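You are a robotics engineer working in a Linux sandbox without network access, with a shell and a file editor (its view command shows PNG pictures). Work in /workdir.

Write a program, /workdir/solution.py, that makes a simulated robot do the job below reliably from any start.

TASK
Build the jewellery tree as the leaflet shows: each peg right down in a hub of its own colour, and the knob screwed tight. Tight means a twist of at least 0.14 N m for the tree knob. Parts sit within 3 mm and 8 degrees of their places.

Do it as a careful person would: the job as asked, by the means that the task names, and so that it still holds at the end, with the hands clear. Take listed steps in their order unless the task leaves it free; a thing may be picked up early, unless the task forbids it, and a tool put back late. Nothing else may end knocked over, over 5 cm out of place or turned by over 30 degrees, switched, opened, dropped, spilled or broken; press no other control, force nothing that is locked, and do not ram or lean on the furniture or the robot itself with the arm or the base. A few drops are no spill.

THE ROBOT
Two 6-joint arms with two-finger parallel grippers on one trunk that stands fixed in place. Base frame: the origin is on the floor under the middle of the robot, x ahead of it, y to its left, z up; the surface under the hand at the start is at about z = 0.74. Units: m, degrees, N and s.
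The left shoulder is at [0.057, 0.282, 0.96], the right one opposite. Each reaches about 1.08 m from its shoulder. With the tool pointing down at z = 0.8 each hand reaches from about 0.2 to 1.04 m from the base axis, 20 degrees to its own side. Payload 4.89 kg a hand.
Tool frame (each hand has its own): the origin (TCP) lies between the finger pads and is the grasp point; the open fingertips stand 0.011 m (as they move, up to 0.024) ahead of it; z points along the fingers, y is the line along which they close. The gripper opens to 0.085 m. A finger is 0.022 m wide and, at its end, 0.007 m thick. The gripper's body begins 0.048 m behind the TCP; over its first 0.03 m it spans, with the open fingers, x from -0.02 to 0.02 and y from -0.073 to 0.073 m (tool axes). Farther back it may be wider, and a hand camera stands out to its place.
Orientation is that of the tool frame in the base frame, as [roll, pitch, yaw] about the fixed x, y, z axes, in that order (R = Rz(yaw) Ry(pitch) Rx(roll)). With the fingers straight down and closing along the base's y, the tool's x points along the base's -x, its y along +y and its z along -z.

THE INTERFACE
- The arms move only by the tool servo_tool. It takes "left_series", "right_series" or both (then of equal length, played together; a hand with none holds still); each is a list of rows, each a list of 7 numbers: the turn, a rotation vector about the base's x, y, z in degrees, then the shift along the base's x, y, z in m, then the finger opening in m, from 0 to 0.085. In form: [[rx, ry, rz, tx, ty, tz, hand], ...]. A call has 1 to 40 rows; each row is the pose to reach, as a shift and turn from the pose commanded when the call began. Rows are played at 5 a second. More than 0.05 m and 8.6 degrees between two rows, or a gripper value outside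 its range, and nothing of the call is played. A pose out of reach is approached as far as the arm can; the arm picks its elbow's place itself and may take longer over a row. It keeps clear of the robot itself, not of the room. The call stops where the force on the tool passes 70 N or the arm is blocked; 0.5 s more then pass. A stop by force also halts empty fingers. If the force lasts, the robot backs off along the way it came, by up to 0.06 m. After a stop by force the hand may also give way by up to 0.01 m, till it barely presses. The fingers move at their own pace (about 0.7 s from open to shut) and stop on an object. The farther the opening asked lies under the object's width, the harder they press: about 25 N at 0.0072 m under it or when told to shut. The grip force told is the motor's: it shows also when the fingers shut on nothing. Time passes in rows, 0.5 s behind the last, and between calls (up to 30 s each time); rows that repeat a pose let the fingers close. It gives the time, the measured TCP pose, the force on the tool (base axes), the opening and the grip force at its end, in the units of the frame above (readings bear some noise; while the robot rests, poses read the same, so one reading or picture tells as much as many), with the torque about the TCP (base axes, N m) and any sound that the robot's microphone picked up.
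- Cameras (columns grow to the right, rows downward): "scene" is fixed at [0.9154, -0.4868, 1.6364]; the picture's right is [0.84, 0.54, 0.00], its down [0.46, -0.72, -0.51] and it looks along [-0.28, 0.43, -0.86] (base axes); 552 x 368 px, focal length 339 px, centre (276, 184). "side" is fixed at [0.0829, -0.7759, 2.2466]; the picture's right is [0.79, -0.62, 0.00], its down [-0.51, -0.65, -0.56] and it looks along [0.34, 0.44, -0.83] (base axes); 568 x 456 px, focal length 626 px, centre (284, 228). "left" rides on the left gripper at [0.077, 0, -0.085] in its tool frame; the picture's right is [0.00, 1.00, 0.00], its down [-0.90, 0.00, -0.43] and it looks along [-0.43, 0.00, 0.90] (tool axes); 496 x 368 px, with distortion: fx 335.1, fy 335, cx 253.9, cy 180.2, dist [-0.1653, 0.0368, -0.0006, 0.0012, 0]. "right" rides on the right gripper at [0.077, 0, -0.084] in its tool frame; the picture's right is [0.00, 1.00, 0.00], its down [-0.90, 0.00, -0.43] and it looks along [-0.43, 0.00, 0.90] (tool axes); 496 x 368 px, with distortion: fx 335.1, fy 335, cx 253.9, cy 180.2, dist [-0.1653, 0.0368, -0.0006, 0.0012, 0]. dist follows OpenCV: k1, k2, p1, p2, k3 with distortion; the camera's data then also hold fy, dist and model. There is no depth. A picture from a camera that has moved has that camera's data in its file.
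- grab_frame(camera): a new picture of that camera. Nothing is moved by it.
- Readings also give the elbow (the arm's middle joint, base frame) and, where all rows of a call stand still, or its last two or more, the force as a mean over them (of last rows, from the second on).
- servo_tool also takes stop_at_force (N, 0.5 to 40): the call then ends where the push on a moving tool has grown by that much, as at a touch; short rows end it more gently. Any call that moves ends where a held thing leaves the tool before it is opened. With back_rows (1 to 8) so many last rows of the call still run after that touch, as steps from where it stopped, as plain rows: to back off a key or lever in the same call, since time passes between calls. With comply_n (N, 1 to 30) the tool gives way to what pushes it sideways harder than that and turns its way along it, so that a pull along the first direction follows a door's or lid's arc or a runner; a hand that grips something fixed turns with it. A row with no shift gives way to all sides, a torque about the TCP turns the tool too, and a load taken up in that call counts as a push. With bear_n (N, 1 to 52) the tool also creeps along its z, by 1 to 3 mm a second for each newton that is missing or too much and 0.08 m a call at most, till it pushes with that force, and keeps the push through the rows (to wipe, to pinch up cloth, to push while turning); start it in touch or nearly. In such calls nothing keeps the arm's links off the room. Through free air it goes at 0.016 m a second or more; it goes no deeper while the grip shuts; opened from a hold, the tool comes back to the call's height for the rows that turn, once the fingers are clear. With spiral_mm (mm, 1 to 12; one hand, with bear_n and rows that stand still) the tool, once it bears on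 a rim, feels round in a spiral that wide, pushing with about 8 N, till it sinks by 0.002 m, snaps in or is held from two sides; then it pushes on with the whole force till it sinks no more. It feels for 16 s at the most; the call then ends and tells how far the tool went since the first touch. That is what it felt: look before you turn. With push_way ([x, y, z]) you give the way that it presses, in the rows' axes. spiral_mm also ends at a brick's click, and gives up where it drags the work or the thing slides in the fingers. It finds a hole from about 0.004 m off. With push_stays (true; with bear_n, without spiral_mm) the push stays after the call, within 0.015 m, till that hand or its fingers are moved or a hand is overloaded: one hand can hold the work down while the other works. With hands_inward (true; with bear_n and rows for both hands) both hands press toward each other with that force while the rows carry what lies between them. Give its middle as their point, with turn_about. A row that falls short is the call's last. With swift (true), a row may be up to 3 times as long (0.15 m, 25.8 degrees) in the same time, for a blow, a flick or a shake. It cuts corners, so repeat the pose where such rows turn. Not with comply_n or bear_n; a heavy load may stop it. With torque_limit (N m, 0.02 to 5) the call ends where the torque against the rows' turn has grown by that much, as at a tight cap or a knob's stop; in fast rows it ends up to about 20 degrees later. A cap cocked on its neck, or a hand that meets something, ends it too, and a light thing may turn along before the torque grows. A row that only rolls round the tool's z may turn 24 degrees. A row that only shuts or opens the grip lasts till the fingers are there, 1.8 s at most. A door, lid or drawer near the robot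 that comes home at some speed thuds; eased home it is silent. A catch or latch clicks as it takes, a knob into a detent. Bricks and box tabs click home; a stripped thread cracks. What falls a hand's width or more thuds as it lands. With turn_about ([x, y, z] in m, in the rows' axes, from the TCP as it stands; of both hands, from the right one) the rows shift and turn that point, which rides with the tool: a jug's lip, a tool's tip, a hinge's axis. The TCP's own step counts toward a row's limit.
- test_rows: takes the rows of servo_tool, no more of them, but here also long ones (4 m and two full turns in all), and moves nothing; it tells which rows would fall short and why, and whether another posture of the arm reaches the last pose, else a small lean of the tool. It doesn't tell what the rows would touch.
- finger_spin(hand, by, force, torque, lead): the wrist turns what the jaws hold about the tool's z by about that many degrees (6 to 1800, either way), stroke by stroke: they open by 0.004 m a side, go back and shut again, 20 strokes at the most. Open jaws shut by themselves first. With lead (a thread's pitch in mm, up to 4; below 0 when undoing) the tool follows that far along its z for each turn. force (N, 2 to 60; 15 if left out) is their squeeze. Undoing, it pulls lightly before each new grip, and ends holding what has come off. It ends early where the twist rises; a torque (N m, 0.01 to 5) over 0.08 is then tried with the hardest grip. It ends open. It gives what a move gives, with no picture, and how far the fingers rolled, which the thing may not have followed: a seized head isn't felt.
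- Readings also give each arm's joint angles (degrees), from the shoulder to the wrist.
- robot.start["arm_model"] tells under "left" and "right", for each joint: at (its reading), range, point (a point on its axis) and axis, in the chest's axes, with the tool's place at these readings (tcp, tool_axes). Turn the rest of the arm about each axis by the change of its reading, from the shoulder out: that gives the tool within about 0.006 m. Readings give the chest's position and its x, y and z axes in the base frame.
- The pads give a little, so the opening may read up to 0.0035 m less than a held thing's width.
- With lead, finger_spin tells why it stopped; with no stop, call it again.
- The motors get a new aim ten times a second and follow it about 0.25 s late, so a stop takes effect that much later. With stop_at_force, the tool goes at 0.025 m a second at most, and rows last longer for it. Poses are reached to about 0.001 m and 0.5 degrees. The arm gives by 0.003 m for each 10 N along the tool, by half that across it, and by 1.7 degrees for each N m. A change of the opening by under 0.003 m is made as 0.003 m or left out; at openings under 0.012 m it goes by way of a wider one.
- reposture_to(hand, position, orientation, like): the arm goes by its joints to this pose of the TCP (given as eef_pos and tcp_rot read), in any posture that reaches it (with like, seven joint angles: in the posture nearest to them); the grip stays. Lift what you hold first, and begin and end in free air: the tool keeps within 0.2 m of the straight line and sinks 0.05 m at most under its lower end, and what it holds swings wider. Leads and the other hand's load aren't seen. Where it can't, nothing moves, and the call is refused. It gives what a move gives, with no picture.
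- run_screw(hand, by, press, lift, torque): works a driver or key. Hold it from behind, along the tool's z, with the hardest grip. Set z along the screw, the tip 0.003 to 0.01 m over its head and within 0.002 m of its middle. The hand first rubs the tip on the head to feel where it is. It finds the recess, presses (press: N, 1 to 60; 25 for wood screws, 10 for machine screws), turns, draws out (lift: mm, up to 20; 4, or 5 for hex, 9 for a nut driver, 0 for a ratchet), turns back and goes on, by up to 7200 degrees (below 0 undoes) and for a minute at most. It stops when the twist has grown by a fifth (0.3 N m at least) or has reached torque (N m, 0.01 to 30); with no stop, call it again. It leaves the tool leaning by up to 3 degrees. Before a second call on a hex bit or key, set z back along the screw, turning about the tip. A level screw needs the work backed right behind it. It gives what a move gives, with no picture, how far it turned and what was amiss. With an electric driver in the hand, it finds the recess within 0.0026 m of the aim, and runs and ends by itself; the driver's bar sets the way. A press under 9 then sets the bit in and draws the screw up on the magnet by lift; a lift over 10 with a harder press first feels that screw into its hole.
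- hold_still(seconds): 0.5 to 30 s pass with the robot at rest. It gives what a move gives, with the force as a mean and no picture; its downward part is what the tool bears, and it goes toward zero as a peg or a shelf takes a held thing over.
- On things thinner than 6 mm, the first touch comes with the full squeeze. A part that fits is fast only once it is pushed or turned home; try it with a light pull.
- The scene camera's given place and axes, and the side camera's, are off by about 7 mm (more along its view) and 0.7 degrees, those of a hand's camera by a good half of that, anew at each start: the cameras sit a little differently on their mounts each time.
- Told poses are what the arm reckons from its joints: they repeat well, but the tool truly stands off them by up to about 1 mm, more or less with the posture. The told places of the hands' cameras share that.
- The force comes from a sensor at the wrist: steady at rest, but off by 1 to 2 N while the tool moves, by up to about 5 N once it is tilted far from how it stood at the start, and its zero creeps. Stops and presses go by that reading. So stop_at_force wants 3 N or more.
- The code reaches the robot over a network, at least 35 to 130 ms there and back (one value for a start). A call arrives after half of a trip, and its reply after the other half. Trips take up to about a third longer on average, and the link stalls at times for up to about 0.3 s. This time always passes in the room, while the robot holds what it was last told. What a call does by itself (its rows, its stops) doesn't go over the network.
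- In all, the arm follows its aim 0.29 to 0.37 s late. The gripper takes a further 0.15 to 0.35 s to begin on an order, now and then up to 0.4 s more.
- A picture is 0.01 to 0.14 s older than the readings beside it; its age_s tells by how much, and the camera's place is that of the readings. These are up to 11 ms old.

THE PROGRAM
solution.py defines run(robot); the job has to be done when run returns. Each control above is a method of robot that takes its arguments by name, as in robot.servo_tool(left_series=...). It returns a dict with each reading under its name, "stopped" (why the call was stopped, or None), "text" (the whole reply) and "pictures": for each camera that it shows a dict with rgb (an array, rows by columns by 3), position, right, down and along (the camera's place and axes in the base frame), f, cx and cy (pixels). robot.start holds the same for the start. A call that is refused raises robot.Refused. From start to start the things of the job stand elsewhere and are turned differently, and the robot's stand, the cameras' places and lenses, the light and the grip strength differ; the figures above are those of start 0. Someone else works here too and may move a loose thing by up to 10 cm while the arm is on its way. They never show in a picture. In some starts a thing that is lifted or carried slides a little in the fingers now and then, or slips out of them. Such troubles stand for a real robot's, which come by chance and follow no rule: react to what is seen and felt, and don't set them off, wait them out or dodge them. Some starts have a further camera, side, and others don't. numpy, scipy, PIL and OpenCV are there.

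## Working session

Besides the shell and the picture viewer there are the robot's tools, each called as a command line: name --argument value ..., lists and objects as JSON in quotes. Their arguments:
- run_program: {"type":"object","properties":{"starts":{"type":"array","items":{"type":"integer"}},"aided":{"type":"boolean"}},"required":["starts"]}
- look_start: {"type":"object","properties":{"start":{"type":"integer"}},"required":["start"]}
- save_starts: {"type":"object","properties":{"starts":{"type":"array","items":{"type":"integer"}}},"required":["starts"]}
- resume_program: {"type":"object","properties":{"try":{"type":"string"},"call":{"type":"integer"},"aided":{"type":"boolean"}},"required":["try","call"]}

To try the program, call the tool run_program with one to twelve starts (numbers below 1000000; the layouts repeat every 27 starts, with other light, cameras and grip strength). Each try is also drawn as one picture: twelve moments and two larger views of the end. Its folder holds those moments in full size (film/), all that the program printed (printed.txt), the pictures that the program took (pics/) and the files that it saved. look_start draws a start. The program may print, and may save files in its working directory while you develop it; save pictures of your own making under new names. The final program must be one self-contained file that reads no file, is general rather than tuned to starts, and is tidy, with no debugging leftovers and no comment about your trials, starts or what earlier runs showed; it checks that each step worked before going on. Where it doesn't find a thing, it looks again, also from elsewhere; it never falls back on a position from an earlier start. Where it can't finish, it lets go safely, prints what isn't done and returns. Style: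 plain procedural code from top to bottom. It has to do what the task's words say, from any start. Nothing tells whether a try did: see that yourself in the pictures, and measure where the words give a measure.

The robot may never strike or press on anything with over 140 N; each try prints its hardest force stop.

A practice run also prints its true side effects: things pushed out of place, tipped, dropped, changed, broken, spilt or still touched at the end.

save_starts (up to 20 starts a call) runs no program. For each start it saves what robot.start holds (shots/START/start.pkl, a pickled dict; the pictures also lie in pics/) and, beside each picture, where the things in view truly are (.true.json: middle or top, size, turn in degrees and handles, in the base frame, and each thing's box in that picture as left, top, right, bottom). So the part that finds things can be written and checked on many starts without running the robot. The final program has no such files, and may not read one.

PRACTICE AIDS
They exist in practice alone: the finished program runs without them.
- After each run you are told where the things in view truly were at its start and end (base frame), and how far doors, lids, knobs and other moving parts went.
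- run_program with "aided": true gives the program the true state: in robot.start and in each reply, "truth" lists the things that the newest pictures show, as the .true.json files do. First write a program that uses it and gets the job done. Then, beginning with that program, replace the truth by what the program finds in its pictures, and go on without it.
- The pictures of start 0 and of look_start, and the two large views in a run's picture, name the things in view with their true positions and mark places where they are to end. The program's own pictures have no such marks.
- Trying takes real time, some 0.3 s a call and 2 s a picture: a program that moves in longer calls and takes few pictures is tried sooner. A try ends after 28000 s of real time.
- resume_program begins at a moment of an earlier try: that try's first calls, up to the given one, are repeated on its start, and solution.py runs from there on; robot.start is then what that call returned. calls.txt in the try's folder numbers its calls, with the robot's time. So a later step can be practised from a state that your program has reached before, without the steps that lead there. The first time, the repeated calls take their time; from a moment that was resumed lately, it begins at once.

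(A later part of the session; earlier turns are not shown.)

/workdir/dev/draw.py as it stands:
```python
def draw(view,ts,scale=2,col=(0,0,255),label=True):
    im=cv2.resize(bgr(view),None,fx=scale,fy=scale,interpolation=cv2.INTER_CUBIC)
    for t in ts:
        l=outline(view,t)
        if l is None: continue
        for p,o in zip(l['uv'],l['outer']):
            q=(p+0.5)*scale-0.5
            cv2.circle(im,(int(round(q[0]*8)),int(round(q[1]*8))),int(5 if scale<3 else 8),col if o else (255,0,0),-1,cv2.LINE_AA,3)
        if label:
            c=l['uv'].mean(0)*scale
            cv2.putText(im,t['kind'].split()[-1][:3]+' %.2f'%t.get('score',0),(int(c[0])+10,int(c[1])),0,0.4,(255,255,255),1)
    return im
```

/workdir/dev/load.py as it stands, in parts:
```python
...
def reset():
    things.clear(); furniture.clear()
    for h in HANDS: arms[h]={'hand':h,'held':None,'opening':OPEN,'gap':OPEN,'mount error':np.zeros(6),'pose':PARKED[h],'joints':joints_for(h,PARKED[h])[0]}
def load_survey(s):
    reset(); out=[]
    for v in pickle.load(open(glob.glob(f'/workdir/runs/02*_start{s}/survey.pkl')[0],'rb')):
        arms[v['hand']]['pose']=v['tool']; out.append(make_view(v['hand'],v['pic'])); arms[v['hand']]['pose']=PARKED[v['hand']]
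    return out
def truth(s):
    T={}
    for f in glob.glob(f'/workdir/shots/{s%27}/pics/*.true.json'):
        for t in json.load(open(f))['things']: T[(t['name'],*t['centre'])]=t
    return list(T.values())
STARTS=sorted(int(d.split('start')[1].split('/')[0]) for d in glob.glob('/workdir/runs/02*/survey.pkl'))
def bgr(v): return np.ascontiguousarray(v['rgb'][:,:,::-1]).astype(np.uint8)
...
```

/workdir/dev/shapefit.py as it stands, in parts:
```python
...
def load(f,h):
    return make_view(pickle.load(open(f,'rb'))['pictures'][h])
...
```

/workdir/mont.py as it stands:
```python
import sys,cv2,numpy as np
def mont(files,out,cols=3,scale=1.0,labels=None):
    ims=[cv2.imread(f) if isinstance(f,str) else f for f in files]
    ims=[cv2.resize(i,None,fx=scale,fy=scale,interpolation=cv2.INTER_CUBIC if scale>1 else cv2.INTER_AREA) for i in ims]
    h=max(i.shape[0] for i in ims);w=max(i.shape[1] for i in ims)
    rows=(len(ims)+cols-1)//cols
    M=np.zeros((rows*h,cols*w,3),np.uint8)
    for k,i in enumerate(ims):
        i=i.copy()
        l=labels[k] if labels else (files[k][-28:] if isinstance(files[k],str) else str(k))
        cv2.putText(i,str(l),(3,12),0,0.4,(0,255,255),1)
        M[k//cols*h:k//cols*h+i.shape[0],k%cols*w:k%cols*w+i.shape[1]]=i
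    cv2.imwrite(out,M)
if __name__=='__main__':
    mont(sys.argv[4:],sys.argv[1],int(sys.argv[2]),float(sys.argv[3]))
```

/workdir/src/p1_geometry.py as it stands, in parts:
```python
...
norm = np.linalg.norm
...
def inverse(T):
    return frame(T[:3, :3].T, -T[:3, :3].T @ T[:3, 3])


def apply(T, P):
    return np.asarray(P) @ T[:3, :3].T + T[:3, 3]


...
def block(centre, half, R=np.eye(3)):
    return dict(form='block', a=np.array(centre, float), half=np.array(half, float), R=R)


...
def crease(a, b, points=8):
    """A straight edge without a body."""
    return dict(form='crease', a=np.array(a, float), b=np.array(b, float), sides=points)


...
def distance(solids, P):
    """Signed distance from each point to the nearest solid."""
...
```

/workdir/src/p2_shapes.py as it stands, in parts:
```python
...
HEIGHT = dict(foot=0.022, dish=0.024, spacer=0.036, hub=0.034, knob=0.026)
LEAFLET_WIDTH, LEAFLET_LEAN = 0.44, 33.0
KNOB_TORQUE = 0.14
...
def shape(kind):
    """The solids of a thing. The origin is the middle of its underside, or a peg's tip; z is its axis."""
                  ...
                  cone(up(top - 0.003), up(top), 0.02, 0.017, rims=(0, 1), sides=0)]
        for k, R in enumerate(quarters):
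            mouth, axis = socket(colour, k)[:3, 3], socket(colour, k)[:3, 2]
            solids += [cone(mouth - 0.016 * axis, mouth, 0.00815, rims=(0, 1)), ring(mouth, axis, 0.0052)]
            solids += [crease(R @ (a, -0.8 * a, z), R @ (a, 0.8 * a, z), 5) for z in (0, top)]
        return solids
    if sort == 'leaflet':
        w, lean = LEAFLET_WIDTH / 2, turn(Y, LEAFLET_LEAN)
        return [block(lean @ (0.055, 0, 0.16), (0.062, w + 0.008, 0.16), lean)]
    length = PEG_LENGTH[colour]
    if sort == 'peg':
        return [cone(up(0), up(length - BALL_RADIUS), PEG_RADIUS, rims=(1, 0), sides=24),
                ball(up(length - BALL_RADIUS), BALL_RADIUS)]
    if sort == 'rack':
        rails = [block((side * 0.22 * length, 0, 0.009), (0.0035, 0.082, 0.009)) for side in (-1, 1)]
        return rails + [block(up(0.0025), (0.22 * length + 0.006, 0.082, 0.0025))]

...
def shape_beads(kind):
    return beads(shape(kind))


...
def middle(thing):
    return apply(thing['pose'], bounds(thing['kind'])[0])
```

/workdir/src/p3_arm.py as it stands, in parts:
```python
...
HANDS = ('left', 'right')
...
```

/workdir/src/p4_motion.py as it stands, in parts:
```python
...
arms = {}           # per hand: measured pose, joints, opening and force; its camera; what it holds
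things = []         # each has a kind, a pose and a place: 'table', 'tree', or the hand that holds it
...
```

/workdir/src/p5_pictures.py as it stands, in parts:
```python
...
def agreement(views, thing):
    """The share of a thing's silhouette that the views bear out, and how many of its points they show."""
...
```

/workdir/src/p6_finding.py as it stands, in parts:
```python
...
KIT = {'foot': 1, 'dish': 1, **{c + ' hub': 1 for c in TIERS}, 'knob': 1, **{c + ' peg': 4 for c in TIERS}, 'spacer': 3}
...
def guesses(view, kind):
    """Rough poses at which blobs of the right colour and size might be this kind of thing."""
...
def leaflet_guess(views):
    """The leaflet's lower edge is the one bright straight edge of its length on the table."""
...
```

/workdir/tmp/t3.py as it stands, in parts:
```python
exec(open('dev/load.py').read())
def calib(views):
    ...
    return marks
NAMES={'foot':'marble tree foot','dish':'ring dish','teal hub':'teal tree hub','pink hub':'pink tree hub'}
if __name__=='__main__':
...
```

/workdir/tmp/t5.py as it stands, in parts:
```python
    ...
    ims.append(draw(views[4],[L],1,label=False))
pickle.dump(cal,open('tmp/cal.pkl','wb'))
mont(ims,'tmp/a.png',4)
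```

View /workdir/tmp/a.png

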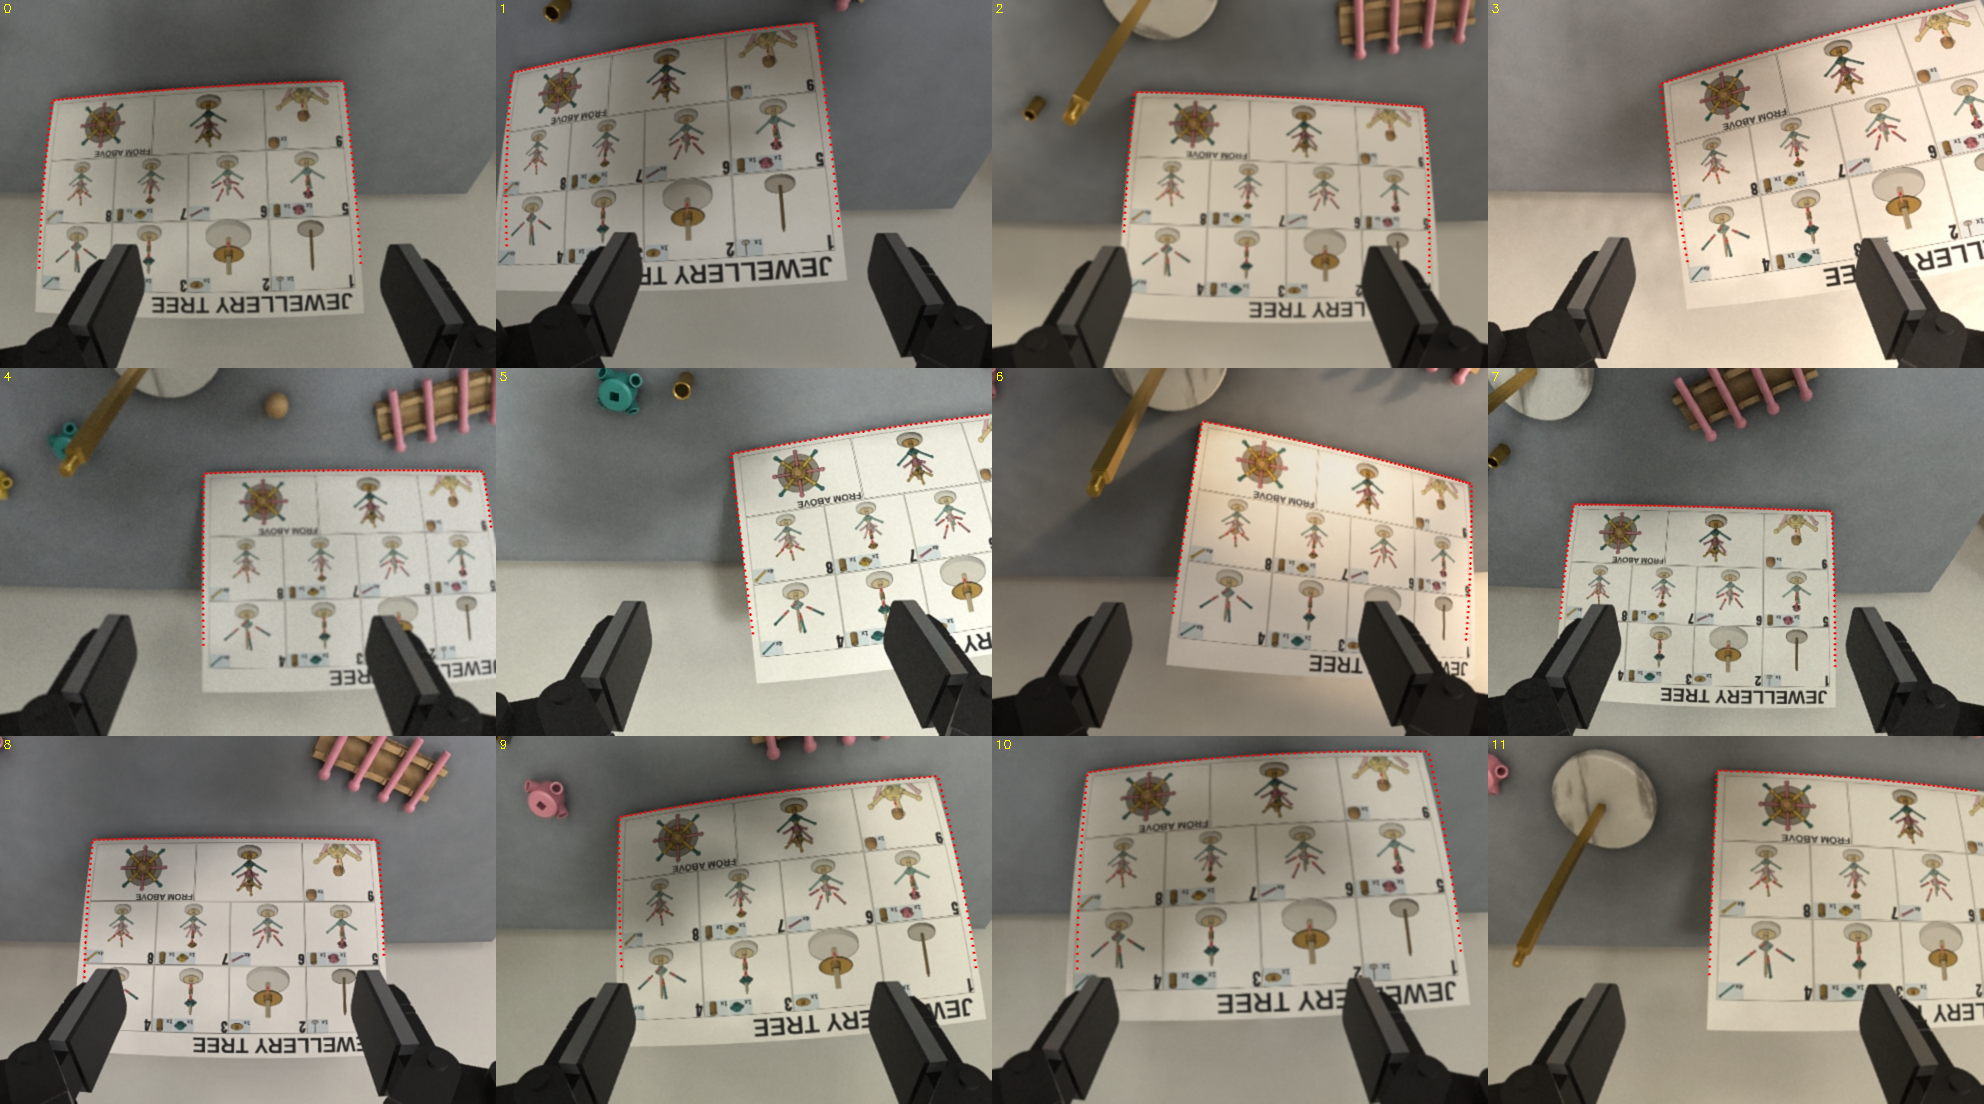

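```bash
cd /workdir && python - <<'EOF'
p='src/p2_shapes.py'; s=open(p).read()
s=s.replace("0.43, 36.0","0.44, 33.0")
s=s.replace("""        solids = [block(lean @ (0.002, 0, 0.15), (0.002, w, 0.15), lean), crease((0, -w, 0), (0, w, 0), 60)]
        return solids + [crease((0, y, 0), lean @ (0, y, 0.25), 30) for y in (-w, w)]""",
"""        return [block(lean @ (0.055, 0, 0.16), (0.062, w + 0.008, 0.16), lean)]""")
open(p,'w').write(s)
EOF
cat >> src/p6_finding.py <<'EOF'


def overlap(a, b):
    P = shape_beads(a['kind'])
    P = apply(inverse(b['pose']) @ a['pose'], P[P[:, 3] > 0, :3])
    return (distance(shape(b['kind']), P) < 0.001).mean() > 0.1


def sightings(views, kind):
    """Candidates for a kind of thing, each fitted to the one view that suggested it, the best first."""
    found = []
    for view in views:
        for thing in guesses(view, kind):
            fit([view], [thing], ON_TABLE, (5, 3))
            thing['score'], points = agreement([view], thing)
            if thing['score'] > 0.45 and points > 25:
                found.append(thing)
    return sorted(found, key=lambda t: -t['score'])


def find(views, kind):
    """Adds the things of a kind that the views show and that are not yet known."""
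    rivals = []
    for thing in sightings(views, kind):
        if not any(norm(thing['pose'][:3, 3] - t['pose'][:3, 3]) < 0.004 and thing['pose'][:3, 2] @ t['pose'][:3, 2] > 0.99 for t in rivals):
            rivals.append(thing)
    for thing in rivals:
        fit(views, [thing], ON_TABLE, (4, 2.5, 2))
        thing['score'] = agreement(views, thing)[0]
    for thing in sorted(rivals, key=lambda t: -t['score']):
        if DEBUG and thing['score']>0.4: print('      ',kind,round(thing['score'],2),thing['pose'][:3,3].round(3),thing['pose'][:3,2].round(1),'overlap' if any(overlap(thing, t) for t in things) else '')
        if thing['score'] > 0.55 and missing(kind) and not any(overlap(thing, t) for t in things):
            things.append(thing)


def missing(kind):
    return KIT[kind] - sum(t['kind'] == kind for t in things)
EOF
cat > tmp/t6.py <<'EOF'
exec(open('dev/load.py').read())
DEBUG=len(sys.argv)>1
cal=pickle.load(open('tmp/cal.pkl','rb'))
for s in ([int(a) for a in sys.argv[1:]] or STARTS):
    views=load_survey(s)
    for h,e in zip(HANDS,cal[s][0]): arms[h]['mount error']=e
    for v,e in zip(views,cal[s][1]): v['error']=e
    t0=time.time()
    things.append(leaflet_guess(views)); things.append(cal[s][2][0])
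    for kind in list(KIT)[1:]: find(views,kind)
    print(s,'%.1fs'%(time.time()-t0),{k:missing(k) for k in KIT if missing(k)},' '.join('%s %.2f'%(t['kind'][:2]+t['kind'].split()[-1][0],t.get('score',0)) for t in things[2:]))
    tr=truth(s); bad=[]
    for x in tr:
        kind={'brass spacer':'spacer','ring dish':'dish','marble tree foot':'foot'}.get(x['name'],x['name'].replace(' tree',''))
        d=[(norm(middle(t)-x['centre']),t) for t in things if t['kind']==kind]
        if not d: continue
        e,t=min(d,key=lambda q:q[0])
        if e>0.003 or ('peg' in kind and t['pose'][0,2]<0.5) or ('peg' not in kind and t['pose'][2,2]<0.9): bad.append((kind,round(e*1e3,1),(middle(t)-x['centre']).round(4),t['pose'][:3,2].round(1)))
    if bad: print('    BAD',bad)
EOF
python tmp/t6.py
```

```text
0 19.9s {} did 0.99 teh 0.83 pih 0.86 yeh 0.87 knk 0.95 tep 0.97 tep 0.96 tep 0.95 tep 0.92 pip 0.87 pip 0.85 pip 0.83 pip 0.83 yep 0.93 yep 0.92 yep 0.92 yep 0.90 sps 0.83 sps 0.82 sps 0.69
4 19.0s {} did 0.97 teh 0.80 pih 0.86 yeh 0.90 knk 0.92 tep 0.91 tep 0.91 tep 0.89 tep 0.88 pip 0.91 pip 0.91 pip 0.91 pip 0.88 yep 1.00 yep 0.99 yep 0.99 yep 0.99 sps 0.85 sps 0.66 sps 0.65
    BAD [('yellow peg', np.float64(82.6), array([-0.007 , -0.0823, -0.    ]), array([ 1. , -0.1, -0. ]))]
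5 24.1s {} did 0.94 teh 0.83 pih 0.85 yeh 0.84 knk 0.87 tep 0.89 tep 0.88 tep 0.83 tep 0.82 pip 0.80 pip 0.79 pip 0.79 pip 0.74 yep 0.93 yep 0.92 yep 0.90 yep 0.89 sps 0.84 sps 0.81 sps 0.80
6 20.6s {'spacer': 1} did 0.95 teh 0.78 pih 0.79 yeh 0.90 knk 0.90 tep 0.97 tep 0.97 tep 0.95 tep 0.93 pip 0.91 pip 0.91 pip 0.90 pip 0.87 yep 0.91 yep 0.88 yep 0.88 yep 0.87 sps 0.83 sps 0.77
    BAD [('spacer', np.float64(246.4), array([ 0.2322, -0.0825, -0.    ]), array([-0.,  0.,  1.]))]
8 21.8s {} did 0.99 teh 0.83 pih 0.83 yeh 0.85 knk 0.93 tep 0.94 tep 0.92 tep 0.90 tep 0.90 pip 0.84 pip 0.80 pip 0.80 pip 0.78 yep 0.93 yep 0.92 yep 0.91 yep 0.89 sps 0.85 sps 0.77 sps 0.77
11 21.8s {'spacer': 1} did 0.96 teh 0.80 pih 0.83 yeh 0.89 knk 0.93 tep 0.99 tep 0.95 tep 0.95 tep 0.95 pip 0.89 pip 0.88 pip 0.85 pip 0.84 yep 0.90 yep 0.90 yep 0.89 yep 0.89 sps 0.74 sps 0.72
    BAD [('spacer', np.float64(274.1), array([ 0.078 , -0.2627,  0.    ]), array([-0.,  0.,  1.]))]
12 21.5s {} did 0.96 teh 0.84 pih 0.82 yeh 0.86 knk 0.92 tep 0.96 tep 0.96 tep 0.94 tep 0.93 pip 0.83 pip 0.83 pip 0.76 pip 0.75 yep 0.89 yep 0.89 yep 0.86 yep 0.85 sps 0.80 sps 0.75 sps 0.73
13 24.6s {} did 0.95 teh 0.83 pih 0.87 yeh 0.90 knk 0.96 tep 0.94 tep 0.94 tep 0.93 tep 0.91 pip 0.87 pip 0.87 pip 0.86 pip 0.85 yep 0.99 yep 0.97 yep 0.97 yep 0.96 sps 0.83 sps 0.77 sps 0.75
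    BAD [('yellow peg', np.float64(41.1), array([ 0.012 , -0.0392,  0.    ]), array([0.9, 0.3, 0. ]))]
16 24.2s {} did 0.95 teh 0.85 pih 0.86 yeh 0.91 knk 0.96 tep 0.96 tep 0.95 tep 0.94 tep 0.93 pip 0.86 pip 0.84 pip 0.80 pip 0.80 yep 0.96 yep 0.94 yep 0.93 yep 0.91 sps 0.79 sps 0.72 sps 0.67
    BAD [('dish', np.float64(0.6), array([ 0.    ,  0.0006, -0.    ]), array([-0., -0., -1.]))]
19 21.8s {} did 0.98 teh 0.80 pih 0.87 yeh 0.88 knk 0.96 tep 0.96 tep 0.95 tep 0.94 tep 0.90 pip 0.92 pip 0.90 pip 0.88 pip 0.86 yep 0.99 yep 0.97 yep 0.96 yep 0.95 sps 0.83 sps 0.81 sps 0.80
    BAD [('yellow peg', np.float64(42.3), array([ 0.0077, -0.0416, -0.    ]), array([1. , 0.1, 0. ]))]
22 18.7s {} did 0.98 teh 0.82 pih 0.83 yeh 0.85 knk 0.88 tep 0.90 tep 0.89 tep 0.88 tep 0.87 pip 0.89 pip 0.88 pip 0.86 pip 0.86 yep 0.92 yep 0.92 yep 0.91 yep 0.91 sps 0.91 sps 0.84 sps 0.79
24 21.0s {} did 0.99 teh 0.79 pih 0.86 yeh 0.88 knk 0.93 tep 0.97 tep 0.97 tep 0.93 tep 0.92 pip 0.89 pip 0.89 pip 0.85 pip 0.84 yep 0.94 yep 0.94 yep 0.92 yep 0.91 sps 0.89 sps 0.76 sps 0.73
    BAD [('teal peg', np.float64(39.5), array([-0.019 , -0.0346, -0.0001]), array([ 0.9, -0.5, -0. ]))]
```

```bash
cd /workdir && python tmp/t6.py 4 6 11 24 | grep -v "hub\|knob\|dish" | awk '($2!="peg" || $1!="pink")' | grep -v "overlap" | cut -c1-150; python -c "
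exec(open('dev/load.py').read())
ims=[];labs=[]
for s,ks in ((4,(5,7,8)),(6,(3,5,8)),(11,(0,3,8)),(24,(0,2,3))):
    vs=load_survey(s)
    print(s,[(x['name'][:12],x['centre']) for x in truth(s) if 'spacer' in x['name'] or 'yellow' in x['name'] or (s==24 and 'teal' in x['name'])])
    for k in ks: ims.append(bgr(vs[k]));labs.append(f'{s}/{k}')
mont(ims,'tmp/a.png',3,0.9,labs)
"
```

```text
       teal peg 0.91 [0.539 0.201 0.759] [0.9 0.4 0. ] 
       teal peg 0.91 [0.559 0.162 0.759] [0.9 0.4 0. ] 
       teal peg 0.89 [0.596 0.086 0.759] [ 0.9  0.4 -0. ] 
       teal peg 0.88 [0.576 0.126 0.759] [0.9 0.4 0. ] 
       yellow peg 1.0 [ 0.589 -0.415  0.759] [ 1.  -0.1 -0. ] 
       yellow peg 0.99 [ 0.585 -0.459  0.759] [ 1.  -0.1 -0. ] 
       yellow peg 0.99 [ 0.585 -0.461  0.746] [ 1.  -0.1  0. ] 
       yellow peg 0.99 [ 0.59  -0.416  0.746] [ 1.  -0.1  0. ] 
       yellow peg 0.96 [ 0.594 -0.375  0.759] [ 1.  -0.1 -0. ] 
       yellow peg 0.96 [ 0.597 -0.333  0.759] [ 1.  -0.1  0. ] 
       yellow peg 0.79 [ 0.661 -0.381  0.759] [-1.   0.1  0. ] 
       yellow peg 0.76 [ 0.666 -0.34   0.759] [-1.   0.1 -0. ] 
       yellow peg 0.62 [ 0.594 -0.375  0.746] [ 1.  -0.1  0. ] 
       yellow peg 0.6 [ 0.598 -0.337  0.746] [ 1.  -0.1  0. ] 
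       yellow peg 0.54 [ 0.668 -0.344  0.746] [-1.   0.1  0. ] 
       yellow peg 0.48 [ 0.598 -0.332  0.746] [ 1.  -0.1  0. ] 
       yellow peg 0.48 [ 0.663 -0.383  0.746] [-1.   0.1  0. ] 
       spacer 0.85 [ 0.864 -0.082  0.74 ] [-0. -0.  1.] 
       spacer 0.66 [ 0.679 -0.035  0.74 ] [-0.  0.  1.] 
       spacer 0.65 [ 0.582 -0.106  0.74 ] [ 0. -0.  1.] 
4 22.7s {} did 0.97 teh 0.80 pih 0.86 yeh 0.90 knk 0.92 tep 0.91 tep 0.91 tep 0.89 tep 0.88 pip 0.91 pip 0.91 pip 0.91 pip 0.88 yep 1.00 yep 0.99 yep 
    BAD [('yellow peg', np.float64(82.6), array([-0.007 , -0.0823, -0.    ]), array([ 1. , -0.1, -0. ]))]
       teal peg 0.97 [0.586 0.274 0.759] [ 0.9  0.5 -0. ] 
       teal peg 0.97 [0.527 0.387 0.759] [ 0.9  0.5 -0. ] 
       teal peg 0.95 [0.547 0.348 0.759] [ 0.9  0.5 -0. ] 
       teal peg 0.93 [0.566 0.313 0.759] [ 0.9  0.5 -0. ] 
       teal peg 0.64 [0.526 0.388 0.745] [0.9 0.5 0. ] 
       teal peg 0.56 [0.623 0.439 0.745] [-0.9 -0.5  0. ] 
       teal peg 0.5 [0.588 0.271 0.745] [0.9 0.5 0. ] 
       teal peg 0.48 [0.567 0.312 0.745] [0.9 0.5 0. ] 
       teal peg 0.46 [0.644 0.398 0.745] [-0.9 -0.5  0. ] 
       teal peg 0.45 [0.664 0.362 0.745] [-0.9 -0.5  0. ] 
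       teal peg 0.45 [0.685 0.321 0.745] [-0.9 -0.5  0. ] 
       teal peg 0.43 [0.548 0.348 0.745] [0.9 0.5 0. ] 
       teal peg 0.42 [0.566 0.315 0.745] [0.9 0.5 0. ] 
       teal peg 0.41 [0.586 0.275 0.745] [0.9 0.5 0. ] 
       yellow peg 0.91 [ 0.604 -0.348  0.759] [1.  0.1 0. ] 
       yellow peg 0.88 [ 0.606 -0.388  0.759] [1.  0.1 0. ] 
       yellow peg 0.88 [ 0.601 -0.306  0.759] [1.  0.1 0. ] 
       yellow peg 0.87 [ 0.609 -0.432  0.759] [ 1.   0.1 -0. ] 
       yellow peg 0.84 [ 0.61  -0.433  0.746] [1.  0.1 0. ] 
       yellow peg 0.64 [ 0.68  -0.429  0.746] [-1.  -0.1  0. ] 
       yellow peg 0.62 [ 0.607 -0.388  0.746] [1.  0.1 0. ] 
       yellow peg 0.59 [ 0.605 -0.352  0.746] [1.  0.1 0. ] 
       yellow peg 0.54 [ 0.602 -0.308  0.746] [1.  0.1 0. ] 
       yellow peg 0.52 [ 0.674 -0.347  0.746] [-1.  -0.1  0. ] 
       yellow peg 0.51 [ 0.677 -0.383  0.746] [-1.  -0.1  0. ] 
       yellow peg 0.47 [ 0.604 -0.347  0.746] [1.  0.1 0. ] 
       yellow peg 0.47 [ 0.672 -0.304  0.746] [-1.  -0.1  0. ] 
       yellow peg 0.42 [ 0.602 -0.303  0.746] [1.  0.1 0. ] 
       spacer 0.83 [ 0.765 -0.167  0.74 ] [-0.  0.  1.] 
       spacer 0.77 [0.762 0.127 0.74 ] [-0. -0.  1.] 
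       spacer 0.55 [ 0.533 -0.084  0.74 ] [ 0. -0.  1.] 
6 20.5s {'spacer': 1} did 0.95 teh 0.78 pih 0.79 yeh 0.90 knk 0.90 tep 0.97 tep 0.97 tep 0.95 tep 0.93 pip 0.91 pip 0.91 pip 0.90 pip 0.87 yep 0.91 ye
    BAD [('spacer', np.float64(246.4), array([ 0.2322, -0.0825, -0.    ]), array([-0.,  0.,  1.]))]
       teal peg 0.99 [0.588 0.429 0.759] [ 1.  -0.1 -0. ] 
       teal peg 0.95 [0.576 0.345 0.759] [ 1.  -0.1  0. ] 
       teal peg 0.95 [0.582 0.389 0.759] [ 1.  -0.1  0. ] 
       teal peg 0.95 [0.595 0.473 0.759] [ 1.  -0.1 -0. ] 
       teal peg 0.92 [0.589 0.431 0.745] [ 1.  -0.2  0. ] 
       teal peg 0.88 [0.595 0.476 0.745] [ 1.  -0.2  0. ] 
       teal peg 0.81 [0.705 0.46  0.745] [-1.   0.1  0. ] 
       teal peg 0.81 [0.699 0.414 0.745] [-1.   0.1  0. ] 
       teal peg 0.63 [0.692 0.373 0.745] [-1.   0.1  0. ] 
       teal peg 0.62 [0.582 0.39  0.745] [ 1.  -0.1  0. ] 
       teal peg 0.57 [0.565 0.434 0.745] [ 1.  -0.2  0. ] 
       teal peg 0.55 [0.576 0.344 0.745] [ 1.  -0.1  0. ] 
       teal peg 0.5 [0.686 0.328 0.745] [-1.   0.1  0. ] 
       teal peg 0.48 [0.576 0.35  0.745] [ 1.  -0.2  0. ] 
       teal peg 0.46 [0.559 0.481 0.745] [ 1.  -0.2  0. ] 
       teal peg 0.43 [0.685 0.333 0.745] [-1.   0.1  0. ] 
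       yellow peg 0.9 [ 0.558 -0.15   0.759] [ 1.  -0.1 -0. ] 
       yellow peg 0.9 [ 0.554 -0.194  0.759] [ 1.  -0.1 -0. ] 
       yellow peg 0.89 [ 0.562 -0.111  0.759] [ 1.  -0.1  0. ] 
       yellow peg 0.89 [ 0.566 -0.069  0.759] [ 1.  -0.1  0. ] 
       yellow peg 0.48 [ 0.554 -0.194  0.746] [ 1.  -0.1  0. ] 
       yellow peg 0.41 [ 0.622 -0.201  0.746] [-1.   0.1  0. ] 
       spacer 0.74 [0.889 0.068 0.74 ] [-0.  0.  1.] 
       spacer 0.72 [ 0.598 -0.273  0.74 ] [-0.  0.  1.] 
       spacer 0.5 [0.662 0.423 0.75 ] [0.2 1.  0. ] 
       spacer 0.49 [0.649 0.338 0.75 ] [ 0.1  1.  -0. ] 
       spacer 0.49 [ 0.521 -0.01   0.74 ] [0. 0. 1.] 
       spacer 0.47 [0.661 0.417 0.75 ] [-0.2 -1.   0. ] 
11 23.0s {'spacer': 1} did 0.96 teh 0.80 pih 0.83 yeh 0.89 knk 0.93 tep 0.99 tep 0.95 tep 0.95 tep 0.95 pip 0.89 pip 0.88 pip 0.85 pip 0.84 yep 0.90 y
    BAD [('spacer', np.float64(274.1), array([ 0.078 , -0.2627,  0.    ]), array([-0.,  0.,  1.]))]
       teal peg 0.97 [0.612 0.451 0.759] [ 0.9 -0.5 -0. ] 
       teal peg 0.97 [0.614 0.453 0.745] [ 0.9 -0.5  0. ] 
       teal peg 0.93 [0.55  0.339 0.759] [ 0.9 -0.5  0. ] 
       teal peg 0.92 [0.571 0.377 0.759] [ 0.9 -0.5 -0. ] 
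       teal peg 0.9 [0.59  0.412 0.759] [ 0.9 -0.5  0. ] 
       teal peg 0.78 [0.685 0.359 0.759] [-0.9  0.5 -0. ] 
       teal peg 0.77 [0.685 0.359 0.759] [-0.9  0.5 -0. ] 
       teal peg 0.61 [0.687 0.359 0.745] [-0.9  0.5  0. ] 
       teal peg 0.6 [0.551 0.342 0.745] [ 0.9 -0.5  0. ] 
       teal peg 0.59 [0.574 0.382 0.745] [ 0.9 -0.5  0. ] 
       teal peg 0.59 [0.592 0.413 0.745] [ 0.9 -0.5  0. ] 
       teal peg 0.52 [0.545 0.345 0.745] [ 0.9 -0.5  0. ] 
       teal peg 0.51 [0.667 0.323 0.745] [-0.9  0.5  0. ] 
       teal peg 0.51 [0.645 0.288 0.745] [-0.9  0.5  0. ] 
       teal peg 0.49 [0.639 0.292 0.745] [-0.9  0.5  0. ] 
       teal peg 0.47 [0.566 0.386 0.745] [ 0.9 -0.5  0. ] 
       teal peg 0.46 [0.662 0.331 0.745] [-0.9  0.5  0. ] 
       teal peg 0.46 [0.594 0.418 0.745] [ 0.9 -0.5  0. ] 
       teal peg 0.44 [0.698 0.352 0.759] [-0.9  0.5 -0. ] 
       teal peg 0.43 [0.571 0.377 0.745] [ 0.9 -0.5  0. ] 
       teal peg 0.42 [0.526 0.356 0.745] [ 0.9 -0.5  0. ] 
       teal peg 0.42 [0.676 0.324 0.745] [-0.9  0.5  0. ] 
       yellow peg 0.94 [ 0.59  -0.289  0.759] [ 1.  0. -0.] 
       yellow peg 0.94 [ 0.589 -0.244  0.759] [ 1.  0. -0.] 
       yellow peg 0.92 [ 0.589 -0.205  0.759] [1. 0. 0.] 
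       yellow peg 0.91 [ 0.588 -0.163  0.759] [1. 0. 0.] 
       yellow peg 0.57 [ 0.589 -0.161  0.746] [1. 0. 0.] 
       yellow peg 0.55 [ 0.589 -0.204  0.746] [1. 0. 0.] 
       yellow peg 0.52 [ 0.59  -0.245  0.746] [1. 0. 0.] 
       yellow peg 0.52 [ 0.59  -0.291  0.746] [1. 0. 0.] 
       yellow peg 0.49 [ 0.659 -0.16   0.746] [-1. -0.  0.] 
       yellow peg 0.46 [ 0.659 -0.203  0.746] [-1. -0.  0.] 
       yellow peg 0.43 [ 0.66  -0.29   0.746] [-1. -0.  0.] 
       yellow peg 0.42 [ 0.66  -0.244  0.746] [-1. -0.  0.] 
       spacer 0.89 [0.66  0.184 0.74 ] [-0.  0.  1.] 
       spacer 0.76 [0.654 0.1   0.74 ] [-0.  0.  1.] 
       spacer 0.73 [ 0.75  -0.147  0.74 ] [-0.  0.  1.] 
       spacer 0.61 [0.658 0.381 0.75 ] [0.5 0.9 0. ] 
       spacer 0.57 [0.646 0.44  0.74 ] [-0.  0.  1.] 
24 22.5s {} did 0.99 teh 0.79 pih 0.86 yeh 0.88 knk 0.93 tep 0.97 tep 0.97 tep 0.93 tep 0.92 pip 0.89 pip 0.89 pip 0.85 pip 0.84 yep 0.94 yep 0.94 yep
    BAD [('teal peg', np.float64(39.5), array([-0.019 , -0.0346, -0.0001]), array([ 0.9, -0.5, -0. ]))]
4 [('brass spacer', [0.582, -0.105, 0.758]), ('brass spacer', [0.678, -0.034, 0.758]), ('brass spacer', [0.863, -0.083, 0.758]), ('yellow tree ', [0.631, -0.336, 0.759])]
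6 [('brass spacer', [0.765, -0.167, 0.758]), ('brass spacer', [0.761, 0.127, 0.758]), ('brass spacer', [0.533, -0.084, 0.758]), ('yellow tree ', [0.635, -0.304, 0.759])]
11 [('brass spacer', [0.889, 0.068, 0.758]), ('brass spacer', [0.52, -0.01, 0.758]), ('brass spacer', [0.597, -0.272, 0.758]), ('yellow tree ', [0.6, -0.072, 0.759])]
24 [('brass spacer', [0.66, 0.185, 0.758]), ('teal tree pe', [0.66, 0.424, 0.759]), ('teal tree pe', [0.638, 0.385, 0.759]), ('teal tree pe', [0.618, 0.351, 0.759]), ('teal tree pe', [0.597, 0.312, 0.759]), ('teal tree hu', [0.651, -0.041, 0.757]), ('brass spacer', [0.653, 0.101, 0.758]), ('brass spacer', [0.75, -0.146, 0.758]), ('yellow tree ', [0.623, -0.162, 0.759])]
```

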